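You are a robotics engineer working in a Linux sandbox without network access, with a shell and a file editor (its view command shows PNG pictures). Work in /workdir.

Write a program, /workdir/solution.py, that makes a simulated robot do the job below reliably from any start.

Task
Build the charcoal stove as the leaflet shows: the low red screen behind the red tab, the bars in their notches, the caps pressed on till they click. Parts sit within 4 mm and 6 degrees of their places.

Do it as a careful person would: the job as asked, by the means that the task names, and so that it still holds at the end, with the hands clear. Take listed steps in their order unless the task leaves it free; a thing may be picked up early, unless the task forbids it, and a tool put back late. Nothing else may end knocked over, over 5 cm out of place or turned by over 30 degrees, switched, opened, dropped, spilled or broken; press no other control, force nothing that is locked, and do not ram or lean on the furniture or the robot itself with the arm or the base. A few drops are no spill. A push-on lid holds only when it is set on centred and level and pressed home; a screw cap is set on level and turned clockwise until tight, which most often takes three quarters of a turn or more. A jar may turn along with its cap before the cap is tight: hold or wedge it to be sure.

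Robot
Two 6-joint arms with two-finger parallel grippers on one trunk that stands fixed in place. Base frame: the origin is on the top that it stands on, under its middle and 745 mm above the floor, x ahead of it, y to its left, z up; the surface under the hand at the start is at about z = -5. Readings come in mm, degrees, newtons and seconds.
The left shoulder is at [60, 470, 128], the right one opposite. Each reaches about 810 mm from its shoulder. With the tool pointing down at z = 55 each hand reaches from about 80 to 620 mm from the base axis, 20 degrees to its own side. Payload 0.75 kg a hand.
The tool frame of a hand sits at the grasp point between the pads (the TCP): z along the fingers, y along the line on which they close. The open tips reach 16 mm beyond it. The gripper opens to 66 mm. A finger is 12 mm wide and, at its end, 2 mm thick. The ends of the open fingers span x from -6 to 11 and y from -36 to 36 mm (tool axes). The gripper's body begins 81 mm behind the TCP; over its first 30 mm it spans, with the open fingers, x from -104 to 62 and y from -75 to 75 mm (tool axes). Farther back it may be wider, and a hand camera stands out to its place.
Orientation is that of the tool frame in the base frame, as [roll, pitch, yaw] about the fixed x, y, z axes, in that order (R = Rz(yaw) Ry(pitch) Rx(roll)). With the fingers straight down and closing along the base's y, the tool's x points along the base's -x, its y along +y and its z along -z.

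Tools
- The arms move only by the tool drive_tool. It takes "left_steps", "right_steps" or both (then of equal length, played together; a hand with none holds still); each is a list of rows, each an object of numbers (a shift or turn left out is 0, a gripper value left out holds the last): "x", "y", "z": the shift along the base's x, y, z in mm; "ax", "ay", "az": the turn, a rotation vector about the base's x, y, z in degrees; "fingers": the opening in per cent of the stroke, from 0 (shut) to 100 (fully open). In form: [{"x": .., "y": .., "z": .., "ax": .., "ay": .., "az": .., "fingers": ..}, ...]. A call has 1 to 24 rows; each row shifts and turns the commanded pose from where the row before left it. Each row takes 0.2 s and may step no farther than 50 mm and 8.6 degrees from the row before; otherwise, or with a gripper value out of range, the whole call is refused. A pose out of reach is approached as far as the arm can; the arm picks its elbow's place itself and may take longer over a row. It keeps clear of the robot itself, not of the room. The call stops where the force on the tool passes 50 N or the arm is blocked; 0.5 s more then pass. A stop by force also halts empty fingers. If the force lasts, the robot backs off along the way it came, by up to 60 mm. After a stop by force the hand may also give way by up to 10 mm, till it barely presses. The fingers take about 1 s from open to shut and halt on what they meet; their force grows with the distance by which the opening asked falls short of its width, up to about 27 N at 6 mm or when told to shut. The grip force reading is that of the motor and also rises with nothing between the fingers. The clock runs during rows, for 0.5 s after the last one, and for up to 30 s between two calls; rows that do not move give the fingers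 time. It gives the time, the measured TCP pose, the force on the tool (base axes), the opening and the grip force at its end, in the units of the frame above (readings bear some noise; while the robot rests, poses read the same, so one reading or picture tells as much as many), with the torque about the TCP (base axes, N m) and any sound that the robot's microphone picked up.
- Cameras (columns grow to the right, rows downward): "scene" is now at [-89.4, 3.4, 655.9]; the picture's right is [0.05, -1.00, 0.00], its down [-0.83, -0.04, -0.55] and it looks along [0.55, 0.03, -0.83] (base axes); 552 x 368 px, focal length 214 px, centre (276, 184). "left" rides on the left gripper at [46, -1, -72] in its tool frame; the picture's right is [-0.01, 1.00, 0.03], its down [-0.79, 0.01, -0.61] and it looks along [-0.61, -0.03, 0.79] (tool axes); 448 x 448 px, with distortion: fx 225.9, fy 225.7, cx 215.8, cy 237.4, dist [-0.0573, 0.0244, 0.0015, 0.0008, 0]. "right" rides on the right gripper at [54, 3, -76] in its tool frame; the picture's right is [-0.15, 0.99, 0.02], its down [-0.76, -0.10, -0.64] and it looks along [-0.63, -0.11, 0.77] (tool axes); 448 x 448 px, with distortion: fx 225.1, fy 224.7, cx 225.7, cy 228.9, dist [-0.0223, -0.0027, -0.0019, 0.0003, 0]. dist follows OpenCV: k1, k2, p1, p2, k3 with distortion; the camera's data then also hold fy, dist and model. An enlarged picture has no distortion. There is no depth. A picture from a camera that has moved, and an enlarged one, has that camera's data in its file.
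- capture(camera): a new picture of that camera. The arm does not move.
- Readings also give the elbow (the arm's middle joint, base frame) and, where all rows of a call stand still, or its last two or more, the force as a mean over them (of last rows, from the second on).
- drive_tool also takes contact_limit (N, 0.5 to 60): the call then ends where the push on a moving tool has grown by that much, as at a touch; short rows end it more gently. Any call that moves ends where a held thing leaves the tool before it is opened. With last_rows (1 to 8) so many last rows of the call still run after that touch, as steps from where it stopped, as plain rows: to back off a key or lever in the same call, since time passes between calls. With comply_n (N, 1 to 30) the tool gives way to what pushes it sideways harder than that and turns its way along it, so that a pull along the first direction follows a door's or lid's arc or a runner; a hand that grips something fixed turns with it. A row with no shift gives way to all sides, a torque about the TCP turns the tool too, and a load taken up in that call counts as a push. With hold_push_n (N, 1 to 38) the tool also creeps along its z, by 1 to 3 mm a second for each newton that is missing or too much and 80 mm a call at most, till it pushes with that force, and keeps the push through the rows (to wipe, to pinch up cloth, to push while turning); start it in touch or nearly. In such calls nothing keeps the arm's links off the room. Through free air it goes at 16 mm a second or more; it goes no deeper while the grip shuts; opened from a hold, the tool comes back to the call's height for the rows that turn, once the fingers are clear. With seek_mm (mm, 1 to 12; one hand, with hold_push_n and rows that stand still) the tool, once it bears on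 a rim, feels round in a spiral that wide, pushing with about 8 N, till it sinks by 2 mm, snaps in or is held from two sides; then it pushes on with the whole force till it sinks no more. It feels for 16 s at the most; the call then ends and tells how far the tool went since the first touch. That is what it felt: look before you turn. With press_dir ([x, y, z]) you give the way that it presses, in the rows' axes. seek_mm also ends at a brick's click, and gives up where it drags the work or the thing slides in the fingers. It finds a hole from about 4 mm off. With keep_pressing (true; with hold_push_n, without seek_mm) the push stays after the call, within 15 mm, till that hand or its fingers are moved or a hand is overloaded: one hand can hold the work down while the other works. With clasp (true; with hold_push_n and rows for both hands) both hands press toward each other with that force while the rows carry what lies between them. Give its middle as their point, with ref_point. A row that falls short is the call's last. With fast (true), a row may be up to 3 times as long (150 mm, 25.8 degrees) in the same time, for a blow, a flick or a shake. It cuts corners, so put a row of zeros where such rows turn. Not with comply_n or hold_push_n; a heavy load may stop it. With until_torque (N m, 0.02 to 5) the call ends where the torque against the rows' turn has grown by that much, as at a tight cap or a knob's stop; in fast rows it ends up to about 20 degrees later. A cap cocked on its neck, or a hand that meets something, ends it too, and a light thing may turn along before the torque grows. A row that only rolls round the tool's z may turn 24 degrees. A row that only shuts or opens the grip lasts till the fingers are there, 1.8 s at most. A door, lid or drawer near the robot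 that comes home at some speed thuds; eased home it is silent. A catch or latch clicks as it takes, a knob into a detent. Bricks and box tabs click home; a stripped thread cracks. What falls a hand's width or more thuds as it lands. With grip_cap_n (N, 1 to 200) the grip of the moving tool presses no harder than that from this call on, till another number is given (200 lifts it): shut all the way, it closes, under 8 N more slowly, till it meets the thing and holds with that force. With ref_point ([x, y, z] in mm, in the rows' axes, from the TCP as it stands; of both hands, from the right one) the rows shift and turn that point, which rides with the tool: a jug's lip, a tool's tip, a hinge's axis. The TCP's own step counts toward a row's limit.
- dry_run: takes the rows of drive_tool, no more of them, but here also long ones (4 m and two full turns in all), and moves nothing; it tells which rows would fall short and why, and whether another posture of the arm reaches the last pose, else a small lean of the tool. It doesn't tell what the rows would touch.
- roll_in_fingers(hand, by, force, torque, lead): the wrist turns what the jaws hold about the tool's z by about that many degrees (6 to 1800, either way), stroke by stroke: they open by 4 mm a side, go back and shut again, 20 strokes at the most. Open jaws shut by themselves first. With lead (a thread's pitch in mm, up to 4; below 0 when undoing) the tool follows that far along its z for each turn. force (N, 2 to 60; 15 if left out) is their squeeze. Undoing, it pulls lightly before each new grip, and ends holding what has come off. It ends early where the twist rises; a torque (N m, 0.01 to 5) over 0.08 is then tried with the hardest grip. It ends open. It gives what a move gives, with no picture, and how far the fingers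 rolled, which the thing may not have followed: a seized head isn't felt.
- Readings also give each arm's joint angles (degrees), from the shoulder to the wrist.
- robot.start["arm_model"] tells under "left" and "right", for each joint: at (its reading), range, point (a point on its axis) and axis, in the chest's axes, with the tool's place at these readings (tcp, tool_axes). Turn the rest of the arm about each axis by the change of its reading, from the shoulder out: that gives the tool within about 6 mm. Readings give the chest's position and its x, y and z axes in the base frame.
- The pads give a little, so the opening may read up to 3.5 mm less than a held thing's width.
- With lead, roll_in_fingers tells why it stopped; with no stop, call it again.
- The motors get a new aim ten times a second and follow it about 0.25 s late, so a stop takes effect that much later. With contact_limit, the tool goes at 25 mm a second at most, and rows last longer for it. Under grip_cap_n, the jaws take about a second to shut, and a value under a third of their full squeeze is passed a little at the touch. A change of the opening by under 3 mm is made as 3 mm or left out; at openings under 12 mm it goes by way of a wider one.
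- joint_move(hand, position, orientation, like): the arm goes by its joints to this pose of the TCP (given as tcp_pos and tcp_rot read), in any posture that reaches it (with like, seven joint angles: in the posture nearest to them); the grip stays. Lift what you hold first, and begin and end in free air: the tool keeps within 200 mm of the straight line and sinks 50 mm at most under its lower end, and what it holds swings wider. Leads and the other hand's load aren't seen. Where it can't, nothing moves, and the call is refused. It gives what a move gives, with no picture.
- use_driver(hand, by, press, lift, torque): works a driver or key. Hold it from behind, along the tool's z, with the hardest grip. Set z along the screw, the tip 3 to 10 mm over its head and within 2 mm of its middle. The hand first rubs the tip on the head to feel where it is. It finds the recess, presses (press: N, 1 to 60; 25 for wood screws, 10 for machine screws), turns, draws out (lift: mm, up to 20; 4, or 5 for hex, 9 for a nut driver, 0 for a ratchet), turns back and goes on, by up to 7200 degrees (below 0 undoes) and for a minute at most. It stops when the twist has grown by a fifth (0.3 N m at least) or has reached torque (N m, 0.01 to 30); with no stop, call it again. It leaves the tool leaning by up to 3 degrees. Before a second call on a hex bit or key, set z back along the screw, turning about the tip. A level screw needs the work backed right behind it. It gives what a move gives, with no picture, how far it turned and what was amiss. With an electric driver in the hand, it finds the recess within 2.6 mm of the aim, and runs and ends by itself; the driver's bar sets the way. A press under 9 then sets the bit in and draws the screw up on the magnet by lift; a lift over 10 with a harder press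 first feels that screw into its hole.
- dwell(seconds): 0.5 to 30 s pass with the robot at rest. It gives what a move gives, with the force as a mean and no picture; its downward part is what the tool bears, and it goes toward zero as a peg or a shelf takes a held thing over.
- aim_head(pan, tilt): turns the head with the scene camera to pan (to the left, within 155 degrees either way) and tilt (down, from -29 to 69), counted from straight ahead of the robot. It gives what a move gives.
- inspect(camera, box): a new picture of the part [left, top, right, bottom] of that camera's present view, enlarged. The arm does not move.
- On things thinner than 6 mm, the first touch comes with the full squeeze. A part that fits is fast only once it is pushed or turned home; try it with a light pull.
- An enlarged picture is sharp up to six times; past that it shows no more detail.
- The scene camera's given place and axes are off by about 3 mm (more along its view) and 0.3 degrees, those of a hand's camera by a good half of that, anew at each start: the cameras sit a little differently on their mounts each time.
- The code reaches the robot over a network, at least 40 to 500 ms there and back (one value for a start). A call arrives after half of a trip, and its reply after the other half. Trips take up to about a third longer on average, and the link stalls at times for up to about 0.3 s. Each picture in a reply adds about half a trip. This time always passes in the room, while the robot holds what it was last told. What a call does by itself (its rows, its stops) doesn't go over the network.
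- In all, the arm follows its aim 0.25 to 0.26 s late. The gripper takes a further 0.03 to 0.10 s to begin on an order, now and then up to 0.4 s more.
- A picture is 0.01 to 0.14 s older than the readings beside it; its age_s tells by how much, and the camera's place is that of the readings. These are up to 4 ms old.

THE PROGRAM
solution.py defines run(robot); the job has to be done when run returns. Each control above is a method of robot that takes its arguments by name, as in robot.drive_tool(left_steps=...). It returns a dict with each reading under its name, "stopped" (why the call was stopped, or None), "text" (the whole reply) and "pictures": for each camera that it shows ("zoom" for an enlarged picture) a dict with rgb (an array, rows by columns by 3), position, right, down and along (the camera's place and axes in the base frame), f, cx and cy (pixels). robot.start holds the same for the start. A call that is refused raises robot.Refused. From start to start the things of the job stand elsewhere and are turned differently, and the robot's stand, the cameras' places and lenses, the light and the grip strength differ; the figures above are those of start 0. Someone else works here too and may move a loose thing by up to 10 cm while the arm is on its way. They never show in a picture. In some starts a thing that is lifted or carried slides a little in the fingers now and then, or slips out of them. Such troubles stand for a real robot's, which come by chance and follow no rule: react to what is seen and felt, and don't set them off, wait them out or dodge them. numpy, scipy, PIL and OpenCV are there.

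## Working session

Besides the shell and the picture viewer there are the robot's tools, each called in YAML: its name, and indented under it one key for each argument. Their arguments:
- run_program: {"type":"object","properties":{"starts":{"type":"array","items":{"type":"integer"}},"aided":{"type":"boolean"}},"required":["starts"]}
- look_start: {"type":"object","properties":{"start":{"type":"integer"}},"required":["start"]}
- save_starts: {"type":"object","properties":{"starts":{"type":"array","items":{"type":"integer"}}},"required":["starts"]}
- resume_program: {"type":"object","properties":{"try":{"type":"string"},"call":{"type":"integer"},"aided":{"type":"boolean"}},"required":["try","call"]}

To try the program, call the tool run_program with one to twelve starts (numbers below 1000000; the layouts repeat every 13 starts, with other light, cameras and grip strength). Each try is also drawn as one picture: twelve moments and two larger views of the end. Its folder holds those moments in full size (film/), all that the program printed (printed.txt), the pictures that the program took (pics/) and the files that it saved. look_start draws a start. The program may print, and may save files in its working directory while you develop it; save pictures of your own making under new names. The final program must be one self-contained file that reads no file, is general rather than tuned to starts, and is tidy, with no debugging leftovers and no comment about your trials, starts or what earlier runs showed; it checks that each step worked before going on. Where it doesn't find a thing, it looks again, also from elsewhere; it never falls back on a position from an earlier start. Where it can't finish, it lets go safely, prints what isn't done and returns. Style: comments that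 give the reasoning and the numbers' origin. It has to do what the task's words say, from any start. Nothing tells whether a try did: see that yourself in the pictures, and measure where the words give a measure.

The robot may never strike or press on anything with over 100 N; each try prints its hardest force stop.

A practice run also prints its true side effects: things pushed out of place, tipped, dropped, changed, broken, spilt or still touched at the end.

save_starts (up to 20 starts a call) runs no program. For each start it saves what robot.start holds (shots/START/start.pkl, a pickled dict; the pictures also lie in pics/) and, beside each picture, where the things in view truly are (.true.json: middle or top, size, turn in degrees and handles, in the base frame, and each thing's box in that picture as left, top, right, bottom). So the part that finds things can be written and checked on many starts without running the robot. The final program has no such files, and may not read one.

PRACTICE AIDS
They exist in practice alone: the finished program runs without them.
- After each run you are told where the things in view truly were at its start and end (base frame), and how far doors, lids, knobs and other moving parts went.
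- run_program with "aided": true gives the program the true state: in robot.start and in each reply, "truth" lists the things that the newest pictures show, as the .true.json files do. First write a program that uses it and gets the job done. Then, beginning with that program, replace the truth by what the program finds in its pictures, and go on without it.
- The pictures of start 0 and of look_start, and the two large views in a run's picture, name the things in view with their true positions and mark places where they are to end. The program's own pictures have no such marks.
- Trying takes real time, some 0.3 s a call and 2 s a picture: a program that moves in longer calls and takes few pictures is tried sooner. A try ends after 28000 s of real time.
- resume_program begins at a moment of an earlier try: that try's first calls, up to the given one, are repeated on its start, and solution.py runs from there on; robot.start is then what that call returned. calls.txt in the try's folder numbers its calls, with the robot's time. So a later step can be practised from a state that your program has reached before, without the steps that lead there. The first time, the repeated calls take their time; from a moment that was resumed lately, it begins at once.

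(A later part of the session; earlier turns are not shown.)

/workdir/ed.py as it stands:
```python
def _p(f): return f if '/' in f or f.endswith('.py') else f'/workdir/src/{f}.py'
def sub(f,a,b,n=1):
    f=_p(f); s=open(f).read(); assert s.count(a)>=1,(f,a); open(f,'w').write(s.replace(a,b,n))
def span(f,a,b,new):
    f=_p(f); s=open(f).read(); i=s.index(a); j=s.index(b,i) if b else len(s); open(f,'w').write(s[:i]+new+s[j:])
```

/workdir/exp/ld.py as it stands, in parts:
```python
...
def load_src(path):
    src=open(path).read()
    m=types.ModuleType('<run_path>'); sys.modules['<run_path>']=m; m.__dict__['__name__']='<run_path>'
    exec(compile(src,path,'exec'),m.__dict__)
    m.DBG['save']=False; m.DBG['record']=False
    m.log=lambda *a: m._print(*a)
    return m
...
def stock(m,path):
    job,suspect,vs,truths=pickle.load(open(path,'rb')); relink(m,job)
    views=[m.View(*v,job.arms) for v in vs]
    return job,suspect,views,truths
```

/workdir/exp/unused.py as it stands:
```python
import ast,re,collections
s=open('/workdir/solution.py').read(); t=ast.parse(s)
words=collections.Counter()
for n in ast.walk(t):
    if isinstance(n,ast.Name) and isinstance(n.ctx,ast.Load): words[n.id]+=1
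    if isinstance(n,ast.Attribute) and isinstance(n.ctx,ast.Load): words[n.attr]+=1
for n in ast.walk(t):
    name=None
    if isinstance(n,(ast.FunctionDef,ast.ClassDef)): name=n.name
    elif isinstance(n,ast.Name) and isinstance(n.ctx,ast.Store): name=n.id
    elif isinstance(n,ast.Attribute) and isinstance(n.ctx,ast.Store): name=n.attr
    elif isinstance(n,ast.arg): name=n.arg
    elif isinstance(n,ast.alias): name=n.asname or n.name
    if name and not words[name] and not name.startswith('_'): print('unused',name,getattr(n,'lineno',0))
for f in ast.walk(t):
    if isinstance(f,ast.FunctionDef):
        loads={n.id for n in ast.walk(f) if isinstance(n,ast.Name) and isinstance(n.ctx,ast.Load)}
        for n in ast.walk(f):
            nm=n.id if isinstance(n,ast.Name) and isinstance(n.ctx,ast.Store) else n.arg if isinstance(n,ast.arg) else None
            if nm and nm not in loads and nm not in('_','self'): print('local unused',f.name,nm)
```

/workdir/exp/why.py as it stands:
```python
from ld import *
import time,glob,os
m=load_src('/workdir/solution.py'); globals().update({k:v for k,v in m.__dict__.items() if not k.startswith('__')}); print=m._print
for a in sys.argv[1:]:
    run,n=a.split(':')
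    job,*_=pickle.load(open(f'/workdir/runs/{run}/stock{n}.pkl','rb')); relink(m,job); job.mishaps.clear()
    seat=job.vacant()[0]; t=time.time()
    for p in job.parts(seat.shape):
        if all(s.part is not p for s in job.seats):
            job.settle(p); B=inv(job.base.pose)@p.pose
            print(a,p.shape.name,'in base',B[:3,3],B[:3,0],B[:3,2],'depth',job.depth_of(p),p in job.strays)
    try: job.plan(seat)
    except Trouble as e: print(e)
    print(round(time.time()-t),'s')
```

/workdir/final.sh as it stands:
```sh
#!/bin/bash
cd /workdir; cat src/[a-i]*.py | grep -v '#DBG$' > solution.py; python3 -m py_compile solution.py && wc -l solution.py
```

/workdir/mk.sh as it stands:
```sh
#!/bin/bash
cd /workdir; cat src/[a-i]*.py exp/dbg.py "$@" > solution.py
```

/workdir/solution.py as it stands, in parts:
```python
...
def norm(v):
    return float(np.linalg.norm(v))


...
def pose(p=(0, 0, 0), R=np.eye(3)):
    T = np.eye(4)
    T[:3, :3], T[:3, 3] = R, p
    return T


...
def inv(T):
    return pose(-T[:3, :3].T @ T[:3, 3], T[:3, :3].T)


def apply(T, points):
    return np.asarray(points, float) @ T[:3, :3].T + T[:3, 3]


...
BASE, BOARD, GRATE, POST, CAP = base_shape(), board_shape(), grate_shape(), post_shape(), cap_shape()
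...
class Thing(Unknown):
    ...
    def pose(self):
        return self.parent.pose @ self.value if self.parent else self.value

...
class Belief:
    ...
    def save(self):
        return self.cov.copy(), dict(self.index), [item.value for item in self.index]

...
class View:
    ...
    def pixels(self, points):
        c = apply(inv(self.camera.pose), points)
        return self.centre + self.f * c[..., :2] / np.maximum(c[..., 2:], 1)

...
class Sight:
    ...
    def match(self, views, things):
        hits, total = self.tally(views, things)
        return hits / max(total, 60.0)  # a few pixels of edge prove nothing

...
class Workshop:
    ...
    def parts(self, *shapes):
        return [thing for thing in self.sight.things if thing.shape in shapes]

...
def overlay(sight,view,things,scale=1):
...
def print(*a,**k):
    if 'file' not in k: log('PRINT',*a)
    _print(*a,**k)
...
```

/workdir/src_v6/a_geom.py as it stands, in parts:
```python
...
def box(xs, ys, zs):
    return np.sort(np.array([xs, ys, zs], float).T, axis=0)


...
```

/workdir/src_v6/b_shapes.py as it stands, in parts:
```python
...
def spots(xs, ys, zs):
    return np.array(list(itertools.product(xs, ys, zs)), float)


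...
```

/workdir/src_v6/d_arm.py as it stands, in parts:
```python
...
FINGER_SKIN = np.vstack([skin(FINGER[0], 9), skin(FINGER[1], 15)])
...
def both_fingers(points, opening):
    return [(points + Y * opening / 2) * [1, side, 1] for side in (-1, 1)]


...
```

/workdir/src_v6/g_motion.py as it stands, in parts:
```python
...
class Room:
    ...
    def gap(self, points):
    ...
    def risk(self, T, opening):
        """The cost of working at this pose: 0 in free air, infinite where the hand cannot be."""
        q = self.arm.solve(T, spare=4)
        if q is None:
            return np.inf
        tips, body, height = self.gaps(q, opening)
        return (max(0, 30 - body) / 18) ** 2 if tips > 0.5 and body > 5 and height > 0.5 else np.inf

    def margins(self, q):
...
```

View /workdir/runs/031_start98/dbg/220.jpg

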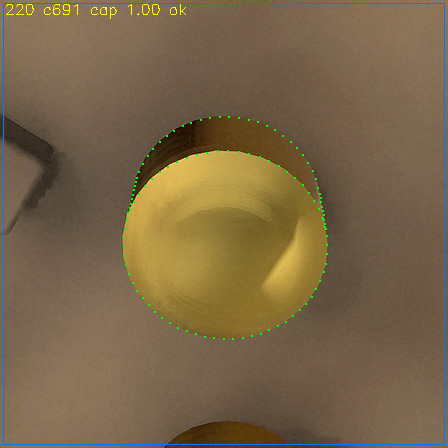

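```bash
cd /workdir && sed -n 112,181p src/b_shapes.py; grep -n "board" runs/031_start103/log.txt | cut -c1-160; grep -n "board" runs/031_start*/log.txt | grep fit | awk '{print $1,$2,$5,$6,$7}' | cut -c10-100 | tail -40
```

```text
        boxes += frame(0, y * TRAY_MIDDLE, 78.75, 38.75, 3, TRAY_TOP)
        for x in (-1, 1):
            walls = frame(x * PITCH, y * PITCH, 10.35, 10.35, 2.95, SOCKET_TOP)
            boxes += walls
            bulk.append(np.array([walls[0][0], walls[1][1]]))
    paint = {"red": spots([-128], [0, -20, 20], [2]), "plain": spots([-100, 0, 100], [-60, 60], [0])}
    return Shape("base", boxes + [plate], paint, [box_edges(b) for b in boxes] + [box_edges(plate, True)], bulk, 1)


def board_shape():
    """The board on which posts, caps and bars wait; its origin is under the middle of the row of posts."""
    boxes = [box((-265, 31), (-130, 130), (0, BOARD_TOP))]
    boxes += [box((-253, -125), (y - 6, y + 6), (BOARD_TOP, RAIL_TOP)) for y in (-70, 70)]
    holders = [b + BOARD_TOP * Z for y in HOLDERS for b in frame(0, y, 11.3, 11.3, 4.7, 14)]
    bulk = boxes + [box((-16, 16), (y - 16, y + 16), (0, BOARD_TOP + 14)) for y in HOLDERS]
    paint = {"brown": spots([-40, -100, -250], [0, -115, -60, 60, 115], [BOARD_TOP])}
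    return Shape("board", boxes + holders, paint, bulk=bulk, symmetry=1)


def grate_shape():
    handle = box((-27, 27), (-6, 6), (18, 38))
    rails = [box((-77.5, 77.5), (s * 31.5, s * 37.5), (12, 18)) for s in (-1, 1)]
    rungs = [box((x - 3, x + 3), (-31.5, 31.5), (12, 18)) for x in np.linspace(-74.5, 74.5, 10)]
    paint = {"dark": spots([0, -72, -41, 41, 72], [0, -32, 32], [18])}
    return Shape("grate", [handle] + rails + rungs, paint, bulk=[handle, box((-77.5, 77.5), (-37.5, 37.5), (0, 18))], heft=0.45)


def post_shape():
    ribs = [box((x * 1.85, x * 10), (y * 1.85, y * 10), (0, POST_TOP)) for x in (-1, 1) for y in (-1, 1)]
    core = [box((-4, 4), (-4, 4), (0, POST_TOP)), box((-2.8, 2.8), (-2.8, 2.8), (POST_TOP, PIN_TOP))]
    pin = lathe([(4, POST_TOP), (4, PIN_TOP - 1.5)])  # of the polished pin only the sides show
    bulk = [box((-10, 10), (-10, 10), (0, POST_TOP)), box((-4, 4), (-4, 4), (0, PIN_TOP))]
    paint = {"any": spots([0], [0], [60, 10, 110])}
    return Shape("post", ribs + core, paint, [box_edges(b) for b in ribs] + [pin], bulk, 4, topples=[90 * Y])


def screen_shape(name, colour, height, notches=()):
    h, floor = SCREEN_HALF, height - NOTCH_DEPTH
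    outline = [(-h, height), (-h, 4), (4 - h, 0), (h - 4, 0), (h, 4), (h, height)]
    for x in notches:
        outline += [(x + 9.3, height), (x + 6.8, height - 2.5), (x + 6.8, floor),
                    (x - 6.8, floor), (x - 6.8, height - 2.5), (x - 9.3, height)]
    ends = [h] + [x + d for x in notches for d in (9.3, -9.3)] + [-h]
    boxes = [box((4 - h, h - 4), (-1, 1), (0, floor)), box((-h, h), (-1, 1), (4, floor))]
    boxes += [box(ends[i:i + 2], (-1, 1), (4, height)) for i in range(0, len(ends), 2)]
    paint = {colour: spots([25, -87, -70, -25, 70, 87], [0], [height - 7, height - 16])}
    return Shape(name, boxes, paint, [prism(outline, -1, 1, axes=(0, 2, 1))], heft=height / 330, topples=[90 * X])


def cap_shape():
    boxes = [box((-a, a), (-b, b), (0.1, 13)) for a, b in ((12, 4.9), (9.1, 9.1), (4.9, 12))]
    bulk = [box((-a, a), (-b, b), (0, 15)) for a, b in ((13, 6), (10.5, 10.5), (6, 13))]
    paint = {"gold": spots([0, -6, 6], [0, -6, 6], [14])}
    edges = lathe([(4, 0), (4.3, 0), (13, 0), (13, 13), (9.7, 14.5), (6.5, 15.4), (3, 15.9)], sharp=3)  # hole, rims, dome
    # At the table a hand can pitch through 76 degrees only. Let go at 104 degrees a cap tips onto its side, at 38 upright.
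    topples = [lean * Y for lean in (38, 90, 104, 180)]
    return Shape("cap", boxes + [box((-5, 5), (-5, 5), (13, 15))], paint, [edges], bulk, 360, heft=0, topples=topples)


BASE, BOARD, GRATE, POST, CAP = base_shape(), board_shape(), grate_shape(), post_shape(), cap_shape()
TALL_SCREEN = screen_shape("tall screen", "green", TALL)
NOTCHED_SCREEN = screen_shape("notched screen", "blue", TALL, NOTCHES)
LOW_SCREEN = screen_shape("low screen", "red", LOW)
SCREENS = (TALL_SCREEN, NOTCHED_SCREEN, LOW_SCREEN)
BAR = Shape("bar", [box((-115, 115), (-6, 6), (0, 12))], {"light": spots([0, -108, -72, -36, 36, 72, 108], [0], [12])})
# The leaflet is about A3, at a scale of its own; its bulk includes the prop behind it.
LEAFLETS = [Shape("leaflet", [s * box((0, 0.5), (-210, 210), (0, 297))], {"light": s * spots([0], [0, -195, 195], [20, 280])},
                  bulk=[s * box((-8, 90), (-218, 218), (0, 305))], symmetry=1) for s in np.arange(0.85, 1.18, 0.04)]
```

```bash
cd /workdir && cat exp/ld.py; cat exp/crop_stock.py; ls runs/031_start98/stock* runs/031_start103/stock*; grep -n "def debug_fit" -A28 exp/dbg.py
```

```text
import sys,types,pickle
def load_src(path):
    src=open(path).read()
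    m=types.ModuleType('<run_path>'); sys.modules['<run_path>']=m; m.__dict__['__name__']='<run_path>'
    exec(compile(src,path,'exec'),m.__dict__)
    m.DBG['save']=False; m.DBG['record']=False
    m.log=lambda *a: m._print(*a)
    return m
def relink(m,job):
    by={s.name:s for s in (m.BASE,m.BOARD,m.GRATE,m.POST,m.CAP,m.BAR,*m.SCREENS)}
    for t in list(job.belief.index)+job.seats:
        if getattr(t,'shape',None): t.shape=by.get(t.shape.name,t.shape)
def stock(m,path):
    job,suspect,vs,truths=pickle.load(open(path,'rb')); relink(m,job)
    views=[m.View(*v,job.arms) for v in vs]
    return job,suspect,views,truths
# usage: crop_stock.py stock.pkl x y z [half_mm]
from ld import *
import cv2,numpy as np
from PIL import Image
m=load_src('/workdir/solution.py')
job,suspect,views,truths=stock(m,sys.argv[1]); p=np.array([float(v) for v in sys.argv[2:5]]); h=float(sys.argv[5]) if len(sys.argv)>5 else 100
ims=[]
for v in views:
    c=v.pixels(p[None])[0]; r=h*v.f/m.norm(p-v.camera.pose[:3,3])
    s=250/r; M=np.array([[s,0,250-s*c[0]],[0,s,250-s*c[1]]])
    ims.append(cv2.warpAffine(v.rgb,M,(500,500),flags=cv2.INTER_CUBIC)[80:420])
Image.fromarray(np.hstack(ims)).save('/tmp/a.png')
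runs/031_start103/stock686.pkl
runs/031_start103/stock722.pkl
runs/031_start103/stock758.pkl
runs/031_start103/stock92.pkl
runs/031_start103/stock987.pkl
runs/031_start98/stock720.pkl
runs/031_start98/stock849.pkl
runs/031_start98/stock89.pkl
18:def debug_fit(sight,views,things,quality,z,ok):
19-    if views[0].rgb.shape[0]>500 or not DBG['save']: return
20-    DBG['n']+=1; os.makedirs('dbg',exist_ok=True)
21-    ims=[overlay(sight,v,things) for v in views]
22-    im=np.hstack([np.pad(i,((0,448-i.shape[0]),(0,0),(0,0))) for i in ims])
23-    cv2.putText(im,f"{DBG['n']} c{DBG['calls']} {things[0].shape.name} {quality:.2f} {'ok' if ok else 'FAIL'}",(4,14),0,.5,(255,255,0),1)
24-    Image.fromarray(im).save(f"dbg/{DBG['n']:03d}.jpg",quality=92,subsampling=0)
25-    log(f"   fit#{DBG['n']}",'+'.join(t.shape.name for t in things),'+'.join(sight.names[v.camera] for v in views),f"q={quality:.2f} zz={z@z:.1f}",'' if ok else 'FAIL')
26-class Spy:
27-    def __init__(s,robot):
28-        for nm in ('<run_path>',):
29-            m=types.ModuleType(nm); m.__dict__.update(globals()); sys.modules[nm]=m
30-        if DBG.get('record',True): pickle.dump(('start',{},robot.start),open('record.pkl','wb'))
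31-        DBG['robot']=robot; s.start=robot.start; DBG['truth']=robot.start.get('truth')
32-    @property
33-    def Refused(s): return DBG['robot'].Refused
34-    def __getattr__(s,name):
35-        if name.startswith('__'): raise AttributeError(name)
36-        def f(**k):
37-            r=getattr(DBG['robot'],name)(**k); DBG['calls']+=1
38-            if DBG.get('record',True): pickle.dump((name,k,r),open('record.pkl','ab'))
39-            if r.get('truth'): DBG['truth']=r['truth']; DBG['truths']=(DBG.get('truths',[])+[r['truth']])[-30:]
40-            DBG['t']=r.get('time_s',DBG['t'])
41-            if r.get('stopped'): log('STOP',DBG['t'],r['stopped'])
42-            extra=r.get('text','').split('head pan, tilt')[-1].split('\n')[1:]
43-            if name=='drive_tool' and extra and not r.get('stopped'): log('TEXT',extra)
44-            if name=='drive_tool': DBG['moves'].append((DBG['calls'],k,{a:b for a,b in r.items() if a not in('pictures','truth')}))
45-            return r
46-        return f
```

```bash
cd /workdir/exp && cat > board_ov.py <<'EOF'
from ld import *
import cv2,numpy as np,glob
from PIL import Image
m=load_src('/workdir/solution.py')
ims=[]
for a in sys.argv[1:]:
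    job,suspect,views,truths=stock(m,a)
    b=job.parts(m.BOARD)
    if not b: print(a,'NO BOARD'); continue
    b=b[0]
    print(a[-24:],'q',[round(job.sight.match([v],[b]),2) for v in views],'posts',np.array([(m.inv(b.pose)@p.pose)[:2,3]/job.k for p in job.parts(m.POST)]).round(1).ravel())
    row=[]
    for v in (views[0],views[2]):
        im=m.overlay(job.sight,v,[b]); p=m.apply(b.pose,np.array([-110.,0,10]))
        c=v.pixels(p[None])[0]; r=200*v.f/m.norm(p-v.camera.pose[:3,3])
        s=300/r; M=np.array([[s,0,300-s*c[0]],[0,s,300-s*c[1]]])
        row.append(cv2.warpAffine(im,M,(600,600),flags=cv2.INTER_CUBIC))
    ims.append(np.hstack(row))
Image.fromarray(np.vstack(ims[:2])).save('/tmp/a.png')
EOF
OMP_NUM_THREADS=1 python3 board_ov.py ../runs/031_start98/stock89.pkl ../runs/031_start103/stock92.pkl $(for d in ../runs/031_*; do ls $d/stock[0-9][0-9].pkl $d/stock1[01][0-9].pkl 2>/dev/null | head -1; done)
```

```text
/031_start98/stock89.pkl q [np.float64(0.83), np.float64(0.7), np.float64(0.67)] posts [  2.4  92.5   2.1  30.8   1.8 -31.2   1.5 -93.1]
031_start103/stock92.pkl q [np.float64(0.83), np.float64(0.49), np.float64(0.76)] posts [  2.7  93.    2.6  30.3   2.  -32.1   2.6 -93.2]
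031_start100/stock91.pkl q [np.float64(0.79), np.float64(0.52), np.float64(0.54)] posts [  1.7  92.2   1.6  31.    1.4 -31.    1.2 -92.9]
031_start101/stock82.pkl q [np.float64(0.82), np.float64(0.58), np.float64(0.7)] posts [  2.2  92.9   1.8  30.2   1.6 -32.1   2.  -93.1]
031_start102/stock92.pkl q [np.float64(0.78), np.float64(0.7), np.float64(0.62)] posts [  2.   92.9   2.   31.    1.9 -31.    1.7 -93. ]
031_start103/stock92.pkl q [np.float64(0.83), np.float64(0.49), np.float64(0.76)] posts [  2.7  93.    2.6  30.3   2.  -32.1   2.6 -93.2]
031_start104/stock89.pkl q [np.float64(0.82), np.float64(0.57), np.float64(0.73)] posts [  2.3  92.7   2.2  30.2   2.2 -30.7   2.3 -93. ]
031_start105/stock88.pkl q [np.float64(0.79), np.float64(0.63), np.float64(0.69)] posts [  2.1  92.6   2.1  31.    2.1 -30.9   2.2 -93. ]
031_start94/stock109.pkl q [np.float64(0.79), np.float64(0.73), np.float64(0.73)] posts [  1.2  92.3   2.2  30.8   0.9 -31.5   1.  -92.7]
/031_start95/stock92.pkl q [np.float64(0.86), np.float64(0.52), np.float64(0.67)] posts [  1.5  93.    1.4  30.3   1.3 -31.    1.3 -93.8]
/031_start96/stock89.pkl q [np.float64(0.79), np.float64(0.76), np.float64(0.76)] posts [  1.5  92.8   1.4  31.1   1.4 -30.7   1.1 -92.7]
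031_start97/stock109.pkl q [np.float64(0.76), np.float64(0.65), np.float64(0.76)] posts [  2.2  92.7   2.   30.7   1.8 -31.6   1.8 -93.4]
/031_start98/stock89.pkl q [np.float64(0.83), np.float64(0.7), np.float64(0.67)] posts [  2.4  92.5   2.1  30.8   1.8 -31.2   1.5 -93.1]
/031_start99/stock88.pkl q [np.float64(0.8), np.float64(0.63), np.float64(0.67)] posts [  2.1  92.2   2.1  30.9   1.9 -30.9   1.7 -93.1]
```

View /tmp/a.png

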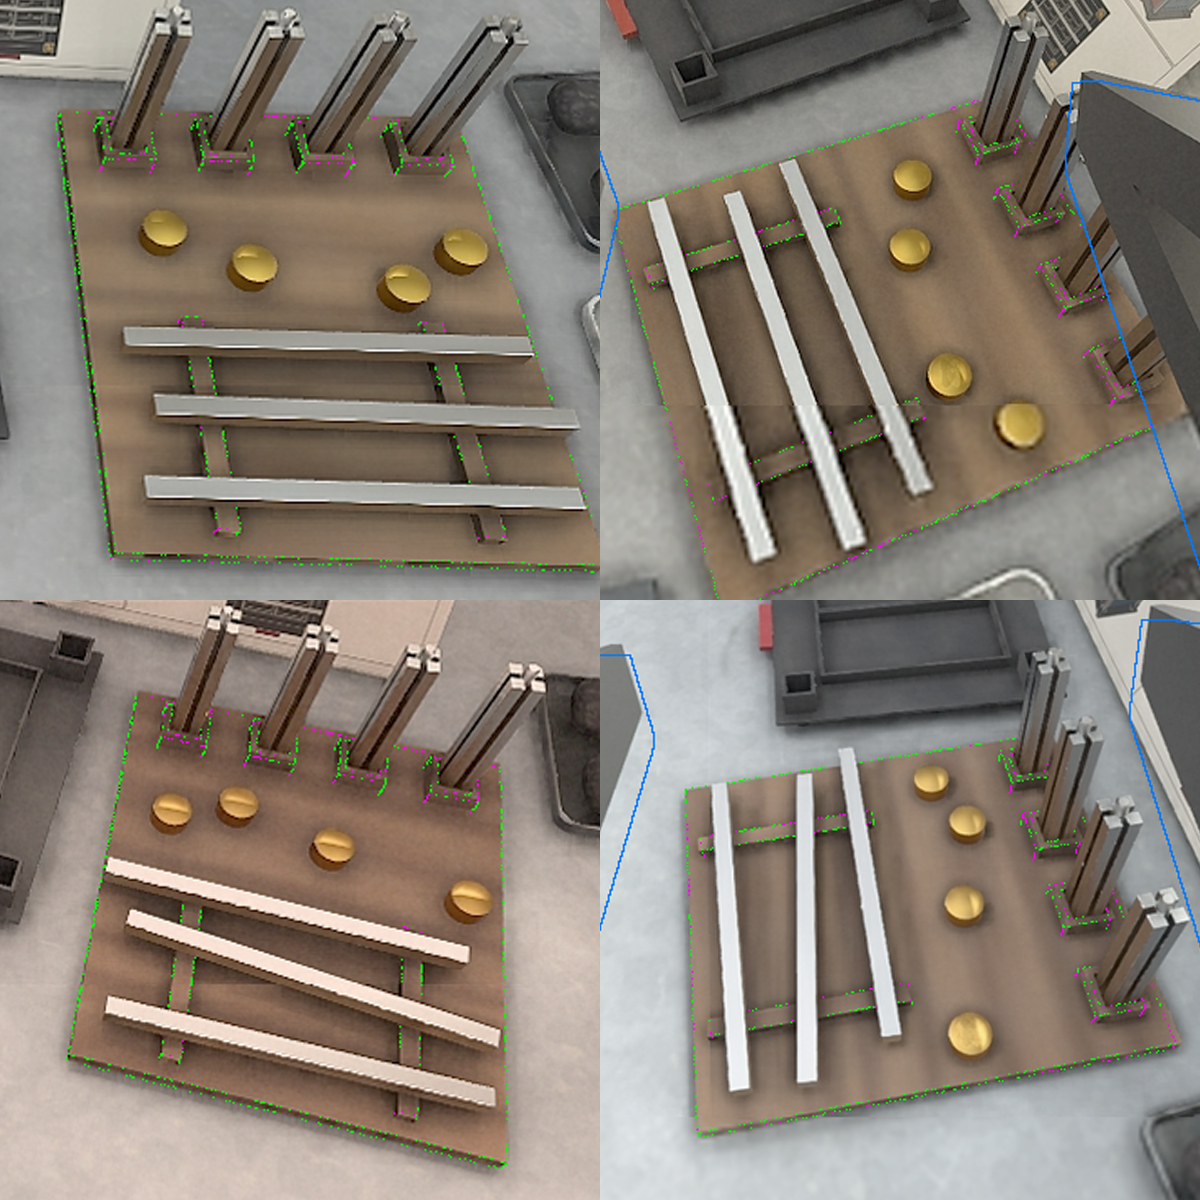

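```bash
cd /workdir && sed -n 680,770p runs/031_start96/log.txt | grep -v "stock\|fit#\|candidate" | cut -c1-190
```

```text
[693] placed 0.99 [0.5 -1. 0.3 0.6 -0.9 0.2] None est-true [-1.5 1.1 -1.5] yaw 2.8 tilt 0.3/0
[693] plan back left cap -> back left cap left [151. -1. -2.] 0 [0 0 8] 0 6.2 16 0.03
[695] mv r n=27 [120.8 -345.6 331.2] err [0.9 0.7 2.3] [-0.2 0.5 0.1] F [5. -4. 4.] w 42.2
[698] mv l n=27 [-116.6 -379.3 -327.2] err [-3.2 1.8 -1.3] [-0.2 -0.2 -0.] F [-1. 0. 3.] w 65.6
[699] seen [-0.1 -0.1 0.7 -0. -0. -0.] est-true [-1.4 1. -1.] yaw 2.8 tilt 0.0/0
[701] mv l n=3 [1.2 -1.4 -12.1] err [2.1 1.9 -1.9] [0.2 -0.1 0.1] F [0. -1. 3.] w 41.6
[702] mv l n=3 [-2.1 -1.9 -18.1] err [-0.1 -1.2 -1.1] [0.1 -0.1 0.1] F [0. -1. 4.] w 41.6
[703] grip 23.7 25.94 20.9 [-0.5 -1. 1.6 -0.2 0. -0.1]
[704] mv lT n=2 [0. -0. 16.] err [-0.1 1.1 -6.] [0.6 0.1 0.1] F [0. -3. -8.] w 23.7
[705] mv l n=20 [309.9 205.9 155.1] err [1.9 0.4 -4.3] [-0.9 0.8 0.2] F [14. -8. 2.] w 23.7
[708] inhand [-0.2 0.2 0.1 0.1 0.1 0.] 0.93 misfit [1.6 0.5 24.9 1.4 0.5 24.4] est-true [-0.8 0.8 -1.] yaw 3.2 tilt 1.2/1
[709] mv l n=2 [-1.6 -0.6 -8.7] err [1.8 0.2 -2.9] [-1. 0.5 0.3] F [14. -9. 4.] w 23.7
[710] mv l n=5 [-1.8 -0.2 2.9] err [-0.5 -1.1 -2.2] [-0.8 0.4 0.1] F [14. -9. 1.] w 23.7
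[711] mv l n=5 [0.5 1.1 2.2] err [-1.3 -1.7 -1.6] [-0.5 0.3 -0.1] F [14. -9. 2.] w 23.7
[712] mv l n=4 [1.3 1.7 1.6] err [-0. -0.8 2.] [-0.4 0.2 -0.2] F [12. -8. 3.] w 23.7
[713] mv lT n=7 [0. 0.8 -19.] err [2.5 -1.7 10.8] [-1. -1.1 -0.2] F [6. -4. 16.] w 23.7
[716] inhand [0.2 -0. -0.3 0.1 -0.2 0.1] 0.94 misfit [-0.6 -1.1 9.5 -0.4 -1.1 8.8] est-true [-1.3 0.6 -1.6] yaw 2.8 tilt 1.6/2
[717] mv l n=7 [0.8 0.9 18.9] err [-1.5 -1.2 0.7] [-0.5 -0. -0.4] F [-13. 8. -6.] w 23.7
[718] mv l n=2 [1.5 1.3 -12.8] err [-1.2 -0.9 2.6] [-0.5 0.1 -0.1] F [1. -1. 3.] w 23.7
[719] mv l n=4 [1.2 0.9 -2.6] err [-0.6 0.7 -0.] [-0.1 0. -0.] F [13. -9. 3.] w 23.7
[720] mv lT n=6 [0.6 -0.7 -16.9] err [1.9 -0.4 10.] [-0.7 -1. 0.] F [7. -3. 18.] w 23.7
[723] inhand [-0.2 0. 0.4 -0. 0.2 -0.] 0.94 misfit [2.8 0.6 9.5 2.9 0.6 8.8] est-true [-0.6 0.5 -1.6] yaw 3.0 tilt 1.0/1
[724] mv l n=6 [-2.8 -0.8 18.9] err [-0.1 0.6 -1.3] [-0.3 -0.3 -0.1] F [-11. 8. -5.] w 23.7
[725] mv l n=2 [-0.8 0.1 -10.8] err [0.8 -0.2 0.3] [-0.3 -0.2 -0.1] F [8. -3. 3.] w 23.7
[726] mv lT n=6 [-0.8 0.2 -17.3] err [1.6 -0.7 10.] [-0.7 -0.8 -0.1] F [7. -3. 16.] w 23.7
[729] inhand [0. -0. 0. -0. 0.1 0.] 0.94 misfit [2.9 -1. 9.1 3. -1. 8.8] est-true [-1.5 0.7 -1.7] yaw 3.0 tilt 0.6/1
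[730] mv l n=6 [-3. 0.9 19.1] err [1. 0.1 -4.2] [-0. 0.3 -0.] F [3. -2. -5.] w 23.7
[731] mv l n=2 [-1.9 -0.8 -7.8] err [1.9 0.8 -0.1] [-0.1 0.2 -0.] F [13. -9. 3.] w 23.7
[732] mv l n=4 [-1.9 -0.8 0.1] err [-0.2 -1.2 -0.4] [0. -0.1 0.] F [15. -10. 4.] w 23.7
[733] mv lT n=6 [0.2 1.2 -16.6] err [0.4 -1.7 10.] [-0.5 -0.9 -0.1] F [8. -6. 11.] w 23.7
[736] inhand [-0. 0. 0.1 -0. -0.3 -0.] 0.92 misfit [0.4 -2.5 9. 0.4 -2.5 9.] est-true [-1. 0.6 -1.7] yaw 3.0 tilt 0.6/1
[737] mv l n=6 [-0.3 2.4 19.] err [-1.8 -1.3 -3.] [0.2 0. -0.4] F [-8. 5. -5.] w 23.7
[738] mv l n=2 [2.2 0.2 -9.] err [-1.2 -1. 2.9] [-0.2 -0.1 -0.1] F [1. -1. 4.] w 23.7
[739] mv l n=4 [1.3 1. -2.9] err [-0.6 0.3 -0.9] [0.1 -0. -0.1] F [13. -10. 2.] w 23.7
[740] mv lT n=6 [0.6 -0.3 -16.] err [2.2 -1.6 10.4] [-0.7 -1.2 0.1] F [4. -2. 16.] w 23.7
[743] inhand [0. 0. 0. -0. -0.1 0.] 0.93 misfit [-0.2 -1.7 9.6 -0.2 -1.7 8.9] est-true [-1.6 1.2 -1.5] yaw 3.2 tilt 1.3/1
[744] mv l n=7 [0.5 1.5 18.8] err [-1.5 0.4 0.1] [-0.2 -0.4 -0.] F [-12. 7. -6.] w 23.7
[745] mv l n=2 [2.7 -0.3 -12.2] err [-0.8 -1. 2.] [-0.2 -0.3 0.] F [1. 0. 4.] w 23.7
[746] mv l n=4 [0.8 1. -2.] err [-1.4 -0.3 -0.6] [0. -0.1 0.] F [13. -9. 3.] w 23.7
[747] mv lT n=6 [1.4 0.3 -16.3] err [2.4 0.6 10.2] [-0.6 -1. 0.1] F [5. -4. 17.] w 23.7
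[750] inhand [0. -0. -0. 0. 0.1 -0.] 0.93 misfit [3.2 0.4 9.5 3.2 0.4 9.] est-true [-1.5 1.3 -1.5] yaw 3.2 tilt 0.4/0
[751] mv l n=6 [-3.1 -0.6 18.8] err [-0.5 1.3 -1.7] [0.2 0.1 -0.1] F [-8. 6. -3.] w 23.7
[752] mv l n=2 [0.9 -0.1 -10.3] err [-0.3 1.2 -1.3] [0.2 0.2 -0.1] F [14. -8. 2.] w 23.7
[753] mv lT n=6 [0.3 -1.2 -15.7] err [1. 0.6 10.] [-0.5 -1.1 -0.] F [11. -5. 11.] w 23.7
[756] inhand [-0. 0. 0.1 0. 0.1 0.] 0.94 misfit [4.6 1. 9.1 4.6 1. 9.] est-true [-1.5 0.6 -1.6] yaw 3.1 tilt 0.7/1
[757] mv l n=6 [-4.7 -1. 19.] err [1.1 -0.2 -1.6] [0.1 0. -0.1] F [16. -9. 2.] w 23.7
[757] PRINT Trying again: the cap does not go in
[758] mv lT n=2 [-0. -0. 16.] err [0. -0.2 -1.3] [-0. -0.1 -0.] F [-12. 7. -5.] w 23.7
[759] mv l n=3 [-1.1 0.4 -13.1] err [1.3 -0.4 -1.5] [0. 0. -0.1] F [14. -10. 2.] w 23.7
[762] inhand [0. -0. -0. -0.1 -0. -0.] 0.93 misfit [1.5 -1.1 26.6 1.6 -1.1 26.9] est-true [-0.8 1. -1.] yaw 3.1 tilt 0.5/0
[763] mv l n=2 [-1.6 1.2 -10.8] err [-0.2 0.2 -2.1] [0.3 0.3 -0.] F [14. -9. 2.] w 23.7
[764] mv l n=5 [0.2 -0.2 2.1] err [0.5 -0.3 1.3] [0.1 -0.1 -0.] F [11. -9. 3.] w 23.7
[765] mv lT n=7 [-0.5 0.3 -18.3] err [0.9 -0.7 10.5] [-0.7 -1.2 -0.] F [10. -7. 9.] w 23.7
[768] inhand [0. 0. -0. 0. -0. 0.] 0.93 misfit [1.4 -0.7 9.5 1.5 -0.7 9.1] est-true [-0.9 0.5 -1.4] yaw 3.2 tilt 1.3/1
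[769] mv l n=6 [-1.3 0.6 18.7] err [-0.3 -0.4 -0.1] [-0. -0.1 -0.1] F [-12. 7. -5.] w 23.7
[770] mv l n=2 [0.3 0.4 -11.9] err [0. -0.3 2.7] [-0.1 -0.1 -0.] F [5. -3. 3.] w 23.7
[771] mv l n=4 [-0. 0.3 -2.7] err [-0.4 0.5 -0.9] [-0. 0. -0.] F [12. -8. 3.] w 23.7
[772] mv lT n=6 [0.3 -0.5 -16.1] err [1.2 -0.3 2.8] [-0.3 -0.3 -0.1] F [4. -2. 8.] w 23.7
[775] inhand [0.2 -0. -0.5 0. -0.2 -0.] 0.87 misfit [0.3 0. 1.3 0.4 0. 1.1] est-true [-1.2 0.7 -1.5] yaw 3.1 tilt 0.3/0
[776] mv lT n=1 [-0.3 -0.1 -2.2] err [0.8 -0.5 2.1] [-0.3 -0.4 0.] F [-11. 7. 0.] w 23.7
[778] mv l n=4 [0.1 0.1 35.2] err [0. 0.4 -3.4] [-0. 0.2 -0.1] F [-9. 5. -4.] w 41.6
[781] placed 0.93 [-0.9 0.2 1.4 -1. 0.2 1.4] None est-true [-1.5 0.9 -1.3] yaw 3.3 tilt 0.2/0
[781] thumb left (0, 0) 0.06
[782] mv l n=13 [-1. 0.8 7.6] err [1.3 0.1 -1.6] [1.2 -0.4 0.2] F [16. -10. 4.] w 41.6
[787] mv l n=2 [-2.5 0.4 -12.1] err [1.3 1.8 0.5] [0.4 -0.2 -0.1] F [13. -8. 3.] w 13.8
```

```bash
cd /workdir && sed -n 790,880p runs/031_start103/log.txt | grep -v "stock\|fit#\|candidate" | cut -c1-190
```

```text
[810] mv rT n=3 [0. -0. 18.] err [-0.6 0. -1.9] [0. 0.2 -0.1] F [1. -0. -7.] w 23.1
[811] mv r n=15 [-208.2 194.9 -6.6] err [-0.6 -0.5 -0.3] [-0.3 0.2 -0.4] F [-0. 1. 3.] w 23.1
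[814] inhand [0.1 0. -0.1 0.2 0. 0.] 1.0 misfit [-1.2 -0.4 19.9 -1. -0.5 19.6] est-true [2.9 -2.4 -0.6] yaw -42.4 tilt 0.6/1
[815] mv rT n=3 [1.1 0.4 -11.8] err [-0.4 -0.4 -0.] [-0.1 0.1 -0.1] F [0. 1. 4.] w 23.1
[818] inhand [0. 0. -0. 0.1 -0.2 0.] 1.0 misfit [-0.4 -0.3 8. -0.4 -0.3 7.8] est-true [2.6 -2.3 0.6] yaw -43.1 tilt 0.3/0
[819] mv rT n=3 [0.4 0.2 -8.9] err [0.1 1.3 1.7] [0.3 0.1 0.] F [1. 8. 11.] w 23.1
[821] mv r n=3 [0.1 -0.4 34.8] err [-0.1 -0.5 -0.1] [-0.1 0. 0.2] F [-1. 1. -6.] w 40.2
[824] placed 0.97 [-0.3 1.6 0.9 -0.3 1.6 1.] None est-true [1.7 -2.4 -0.4] yaw -43.0 tilt 0.1/0
[824] plan front left cap -> front left cap left [150. 2. -1.] 0 [0 0 8] 0 6.2 16 0.0
[827] mv r n=30 [122. -362. 334.3] err [-0.4 0.3 1.7] [0.2 -0.2 0.2] F [4. -3. 4.] w 40.2
[830] mv l n=28 [-124.9 -352.9 -339.1] err [1.6 1.6 0.7] [0.2 0. -0.5] F [-1. -1. 3.] w 65.8
[831] seen [0.3 -0.1 0.6 -0.1 -0.2 0.] est-true [2. -2.4 -0.8] yaw -43.0 tilt 0.2/0
[833] mv l n=3 [-3.4 -2.1 -14.5] err [0.4 1.2 -0.8] [-0. 0.3 0.1] F [0. -1. 4.] w 39.9
[834] mv l n=3 [-0.3 -1.3 -19.2] err [0.3 1.5 -0.3] [0.3 -0.1 0.1] F [0. -2. 4.] w 39.9
[835] grip 23.1 24.38 32.5 [1.2 1.1 0.8 -0.2 0.2 -0.1]
[836] mv lT n=2 [0. 0. 16.] err [0.1 -0.6 -2.6] [0.1 0.1 -0.1] F [-0. -3. -8.] w 23.1
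[837] mv l n=14 [159.8 192.7 143.4] err [1.3 -0.6 0.3] [0.2 0.2 0.2] F [1. 0. 4.] w 23.1
[840] inhand [0. -0.1 -0.1 -0.4 0.1 -0.1] 0.99 misfit [2.2 -1. 28.4 2.2 -1. 28.4] est-true [2.6 -3.7 -0.7] yaw -43.2 tilt 0.3/0
[841] mv l n=2 [-2.3 1. -12.9] err [1.1 0.5 0.2] [0. 0. 0.] F [8. -8. 1.] w 23.1
[842] mv lT n=6 [-1.1 -0.5 -16.7] err [2.6 -3.2 9.6] [-1.2 -0.8 -0.1] F [2. -2. 20.] w 23.1
[845] inhand [-0.1 -0. 0.1 -0.1 0.2 0.] 0.97 misfit [1. -0. 9.7 1.1 -0. 7.8] est-true [2.1 -3.1 -0.3] yaw -43.2 tilt 2.0/1
[846] mv l n=7 [-0.8 -0.4 18.8] err [1.6 -1.2 -0.1] [0. -0.1 -0.1] F [-5. 7. -3.] w 23.1
[847] mv l n=2 [-1.6 1.2 -11.9] err [0.8 -1.1 -0.1] [-0. 0.1 -0.1] F [0. -0. 3.] w 23.1
[848] mv lT n=6 [-0.8 1.1 -16.4] err [1.6 -2.8 9.6] [-1.1 -0.7 -0.1] F [2. -3. 19.] w 23.1
[851] inhand [0.1 0. 0.1 0.1 -0.7 0.] 0.98 misfit [1.6 -3.8 8.8 1.6 -3.8 8.6] est-true [3. -3.2 -0.3] yaw -43.1 tilt 0.9/1
[852] mv l n=6 [-1.6 3.8 18.8] err [0.3 -2.4 -0.5] [-0.2 -0. -0.3] F [1. -2. -6.] w 23.1
[853] mv l n=2 [-1.3 3.1 -11.5] err [-0.1 -0.3 1.5] [0.2 -0. 0.1] F [6. -7. 0.] w 23.1
[854] mv lT n=6 [0.1 0.3 -18.] err [1.8 -2.5 9.6] [-1. -0.7 0.1] F [-0. -2. 20.] w 23.1
[857] inhand [-0. 0. 0.1 0.1 -0.2 -0.] 0.98 misfit [0.4 -1.6 9. 0.3 -1.6 8.4] est-true [3.2 -3.2 -0.3] yaw -43.1 tilt 0.3/1
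[858] mv l n=6 [-0.2 1.5 18.8] err [0.6 -2.4 -0.6] [-0.5 -0. -0.2] F [-6. 6. -4.] w 23.1
[859] mv l n=2 [-1.5 1.7 -11.4] err [0.2 -0.4 -0.4] [-0. -0.1 -0.1] F [0. -0. 3.] w 23.1
[860] mv lT n=6 [-0.2 0.4 -16.1] err [1.9 -2.4 9.7] [-1.2 -0.9 -0.1] F [2. -2. 20.] w 23.1
[863] inhand [0.1 0.1 0.1 0.1 -1.1 0.] 0.97 misfit [0.9 -3.7 8.8 0.9 -3.7 8.6] est-true [2.7 -3.1 -0.3] yaw -43.2 tilt 1.0/1
[864] mv l n=6 [-0.9 3.7 18.8] err [0.7 -0.7 0.6] [-0.4 0. -0.] F [-0. -0. -6.] w 23.1
[865] mv l n=2 [-0.4 -0.4 -12.6] err [0.4 1. 0.2] [-0. -0. 0.] F [1. -0. 3.] w 23.1
[866] mv lT n=6 [-0.4 -1. -16.7] err [2.2 -2.5 9.4] [-1.1 -0.8 -0.3] F [1. -2. 20.] w 23.1
[869] inhand [0.1 0. 0.1 0.2 -1.1 -0.] 0.97 misfit [2.6 -3.7 8.8 2.8 -3.6 8.5] est-true [2.4 -3.2 -0.4] yaw -42.5 tilt 1.0/1
[870] mv l n=6 [-2.7 3.6 18.9] err [1.2 -1.7 -0.6] [-0.1 0. -0.3] F [2. -1. -6.] w 23.1
[871] mv l n=2 [-0. 1.7 -11.4] err [0.2 -0.1 -0.5] [0.1 0.2 0.1] F [1. -1. 3.] w 23.1
[872] mv lT n=6 [-0.2 0.1 -16.] err [1.8 -3.3 9.5] [-1.1 -0.9 -0.1] F [2. -3. 18.] w 23.1
[875] inhand [0.2 0. -0. 0.2 -0.9 -0.1] 0.98 misfit [2.9 -3. 8.5 3. -3. 8.2] est-true [2.7 -2.7 -0.6] yaw -42.5 tilt 0.9/2
[876] mv l n=6 [-2.9 2.9 19.2] err [1.2 -1.8 -0.7] [-0.2 0.1 -0.2] F [2. -2. -7.] w 23.1
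[877] mv l n=2 [-0.9 3. -11.3] err [-0.7 -0.7 0.4] [-0.2 0. -0.2] F [5. -8. 0.] w 23.1
[878] mv lT n=6 [0.7 0.7 -16.9] err [1.6 -3. 9.6] [-1.1 -0.8 -0.1] F [-0. -2. 20.] w 23.1
[881] inhand [0.2 0. -0.1 0.2 -1. -0.] 0.96 misfit [2.3 -2.4 8.8 2.3 -2.4 8.5] est-true [3.1 -3. -0.3] yaw -42.4 tilt 1.0/2
[882] mv l n=6 [-2.3 2.4 18.9] err [1.7 -1.2 0.9] [-0.3 -0.3 -0.] F [0. 0. -5.] w 23.1
[882] PRINT Trying again: the cap does not go in
[883] mv lT n=2 [-0. 0. 16.] err [1.8 -1.1 -0.5] [-0.1 -0.2 0.] F [1. -1. -6.] w 23.1
[884] mv l n=3 [-3.5 2.3 -16.4] err [0.7 0.2 -0.3] [-0. -0.1 0.1] F [0. -0. 4.] w 23.1
[887] inhand [0.5 -0. -0.2 -0.2 -0.3 -0.1] 0.98 misfit [2.9 -2.6 26.8 2.8 -2.6 27.5] est-true [2.9 -3.5 0.2] yaw -39.3 tilt 1.5/2
[888] mv l n=2 [-3. 2.8 -11.7] err [1.1 -0.4 -0.4] [0.2 0.2 0.] F [6. -8. 1.] w 23.1
[889] mv lT n=6 [-1.1 0.4 -16.1] err [0.9 -0.7 2.4] [-0. -0.1 -0.3] F [2. -2. 10.] w 23.1
[892] inhand [-0. -0.1 0. 0. 0.3 -0.] 0.96 misfit [-0. 0. 1.4 0.2 0. 0.9] est-true [2.9 -2.8 -0.8] yaw -39.6 tilt 0.6/0
[893] mv lT n=2 [0.1 -0.1 -2.1] err [0.9 -1.5 2.2] [-0.6 -0.7 -0.3] F [-5. 6. -0.] w 23.1
[894] mv lP4 n=1 [-0.9 1.5 -2.] err [0.9 -1.5 2.] [-0.4 -0.6 -0.3] F [-4. 4. 4.] w 23.1
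[895] mv lP2.0 n=1 [-0.9 1.6 -2.] err [0.9 -1.6 2.] [-0.4 -0.6 -0.3] F [-3. 3. 4.] w 23.1
[897] mv l n=3 [-2.4 1.4 34.7] err [-0.2 -0.6 -0.1] [-0.4 -0.3 -0.3] F [1. -1. -5.] w 40.2
[900] placed 0.97 [-0.9 1. 1.9 -0.9 1. 1.5] None est-true [2.9 -3.8 -0.3] yaw -38.2 tilt 0.4/0
[900] thumb left (0, 0) 0.0
[901] mv l n=9 [3.8 0.4 4.1] err [-0.6 -0.3 0.5] [0. -0.1 -0.2] F [-0. 0. 4.] w 40.2
[906] mv l n=2 [0.1 1.7 -13.4] err [-1.1 -0.2 0.5] [0. 0. -0.3] F [-1. -1. 4.] w 14.0
[907] mv lT n=3 [1.1 0.2 -10.5] err [0.2 0.5 -0.1] [-0.1 -0.2 0.2] F [-0. -0. 4.] w 14.0
[908] mv lP8 n=1 [-0.5 -0.1 0.1] err [0.5 0.1 -0.1] [-0. -0. 0.1] F [-4. 4. 9.] w 14.0
[909] mv lP13 n=1 [-0.9 0.3 0.2] err [0.9 -0.3 -0.2] [-0.2 -0.2 0.1] F [2. -4. 18.] w 14.0
[910] mv lP18 n=1 [-0.4 -0.2 0.2] err [0.4 0.2 -0.2] [-0. -0. 0.] F [-2. 2. 15.] w 14.0
```

```bash
cd /workdir && cat > /tmp/e5.py <<'EOF'
from ed import *
sub('b_shapes','box((-265, 31), (-130, 130)','box((-267, 29), (-130, 130)')
sub('b_shapes','box((-253, -125), (y - 6','box((-255, -126), (y - 6')
sub('g_motion','''        return (max(0, 30 - body) / 18) ** 2 if tips > 0.5 and body > 5 and height > 0.5 else np.inf
''','''        if tips < 0.5 or body < 5 or height < 0.5:
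            return np.inf
        ends = apply(T, np.vstack(both_fingers(FINGER_SKIN[FINGER_SKIN[:, 2] > 0], opening)))
        cramped = tips < 5 and self.gap(np.vstack([ends + miss for miss in spots([-3, 3], [-3, 3], [0])])) < 0  # a hand misses by 3 mm
        return (max(0, 30 - body) / 18) ** 2 + 3 * cramped
''')
EOF
PYTHONPATH=. python3 /tmp/e5.py && ./mk.sh && cd exp && OMP_NUM_THREADS=1 timeout 550 python3 why.py 031_start98:720 031_start103:722 031_start103:758 031_start98:89; grep -n "plan" ../runs/031_start103/log.txt | sed -n 18,26p | cut -c1-150
```

```text
031_start98:720 cap in base [ -18.6 -423.2   -8.1] [ 1.  -0.3  0. ] [-0.  0.  1.] depth 2 False
031_start98:720 cap in base [ -42.5 -378.7   -7.8] [ 1.  -0.3  0. ] [-0.  0.  1.] depth 2 False
plan front left cap -> way station right [ 387. -323.    1.] 2 [0 0 8] 0 6.2 16 0.21862246372131355
7 s
031_start103:722 cap in base [  -8.9 -372.1   -7.7] [ 1.   0.1 -0. ] [0. 0. 1.] depth 2 False
031_start103:722 cap in base [   2.1 -288.    -7.7] [ 1.   0.1 -0. ] [0. 0. 1.] depth 2 False
031_start103:722 cap in base [  30.4 -175.4   -6.7] [-0.9 -0.4 -0. ] [-0. -0.  1.] depth 0 True
plan back right cap -> back right cap right [400. -88.   9.] 0 [0 0 8] -38 3.1801991744096845 16 4.811372097442691
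1 s
031_start103:758 cap in base [  -8.8 -372.1   -7.7] [ 1.   0.1 -0. ] [0. 0. 1.] depth 2 False
031_start103:758 cap in base [   2.1 -288.    -7.7] [ 1.   0.1 -0. ] [0. 0. 1.] depth 2 False
031_start103:758 cap in base [  30.4 -174.5   -6.9] [-0.9 -0.4 -0. ] [ 0. -0.  1.] depth 0 True
plan back right cap -> back right cap right [400. -87.   9.] 0 [0 0 8] -38 3.1801991744096845 16 4.806831128247508
1 s
031_start98:89 grate in base [-219.5  258.3  -18.6] [-0.9  0.5 -0. ] [-0.  0.  1.] depth 0 False
031_start98:89 grate in base [ -1.4 238.7 -18.4] [ 0.3  0.9 -0. ] [-0.  0.  1.] depth 0 False
plan right grate -> right grate left [ 12. 280.  -9.] 0 [ 0  0 29] 0 6 20 0.0017082466658058018
1 s
554:[578] plan back left cap -> way station right [379. -136. 8.] 2 [0 0 8] 0 6.2 16 0.0
573:[602] plan back left cap -> back left cap left [149. 0. -2.] 0 [0 0 8] -12 5.06 16 0.25
615:[649] plan back right cap -> back right cap right [365. -94. 8.] 2 [0 0 8] -30 3.7 16 3.41
656:[689] plan back right cap -> back right cap right [399. -88. 9.] 0 [0 0 8] -30 3.7 16 3.93
699:[725] plan back right cap -> back right cap right [400. -87. 9.] 2 [0 0 8] -30 3.7 16 4.58
741:[761] plan back right cap -> back right cap right [400. -86. 9.] 2 [0 0 8] -38 3.18 16 4.89
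783:[802] plan front left cap -> way station right [359. -194. 9.] 2 [0 0 8] 0 6.2 16 0.0
801:[824] plan front left cap -> front left cap left [150. 2. -1.] 0 [0 0 8] 0 6.2 16 0.0
888:[916] plan front right cap -> front right cap right [337. -277. 9.] 2 [0 0 8] -12 5.06 16 0.34
```

```bash
cd /workdir && grep -n "\.log\b" src/*.py | grep -v DBG | cut -c1-120; sed -i 's/self\.log\b/self.tones/g; s/view\.log\b/view.tones/g' src/*.py && ./final.sh && python3 exp/unused.py; awk 'length>140' solution.py; grep -n "log(\|debug\|Spy\|checkpoint\|truth" solution.py; python3 -m pyflakes solution.py 2>&1 | head; rm -rf src_v7; cp -r src src_v7
```

```text
src/e_vision.py:24:        self.log = np.log(rgb.astype(np.float32) + 25)  # contrast counts alike in light and shade
src/e_vision.py:66:        for channel in cv2.split(cv2.GaussianBlur(self.log, (0, 0), 0.9)):
src/e_vision.py:86:        tint = cv2.GaussianBlur(self.log, (0, 0), 1.2)
src/e_vision.py:105:        profile = np.mean([cv2.remap(self.log, (line + a * tangents).astype(np.float32), None, cv2.I
2078 solution.py
unused run 2067
716:        self.tones = np.log(rgb.astype(np.float32) + 25)  # contrast counts alike in light and shade
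python3.13: No module named pyflakes
```

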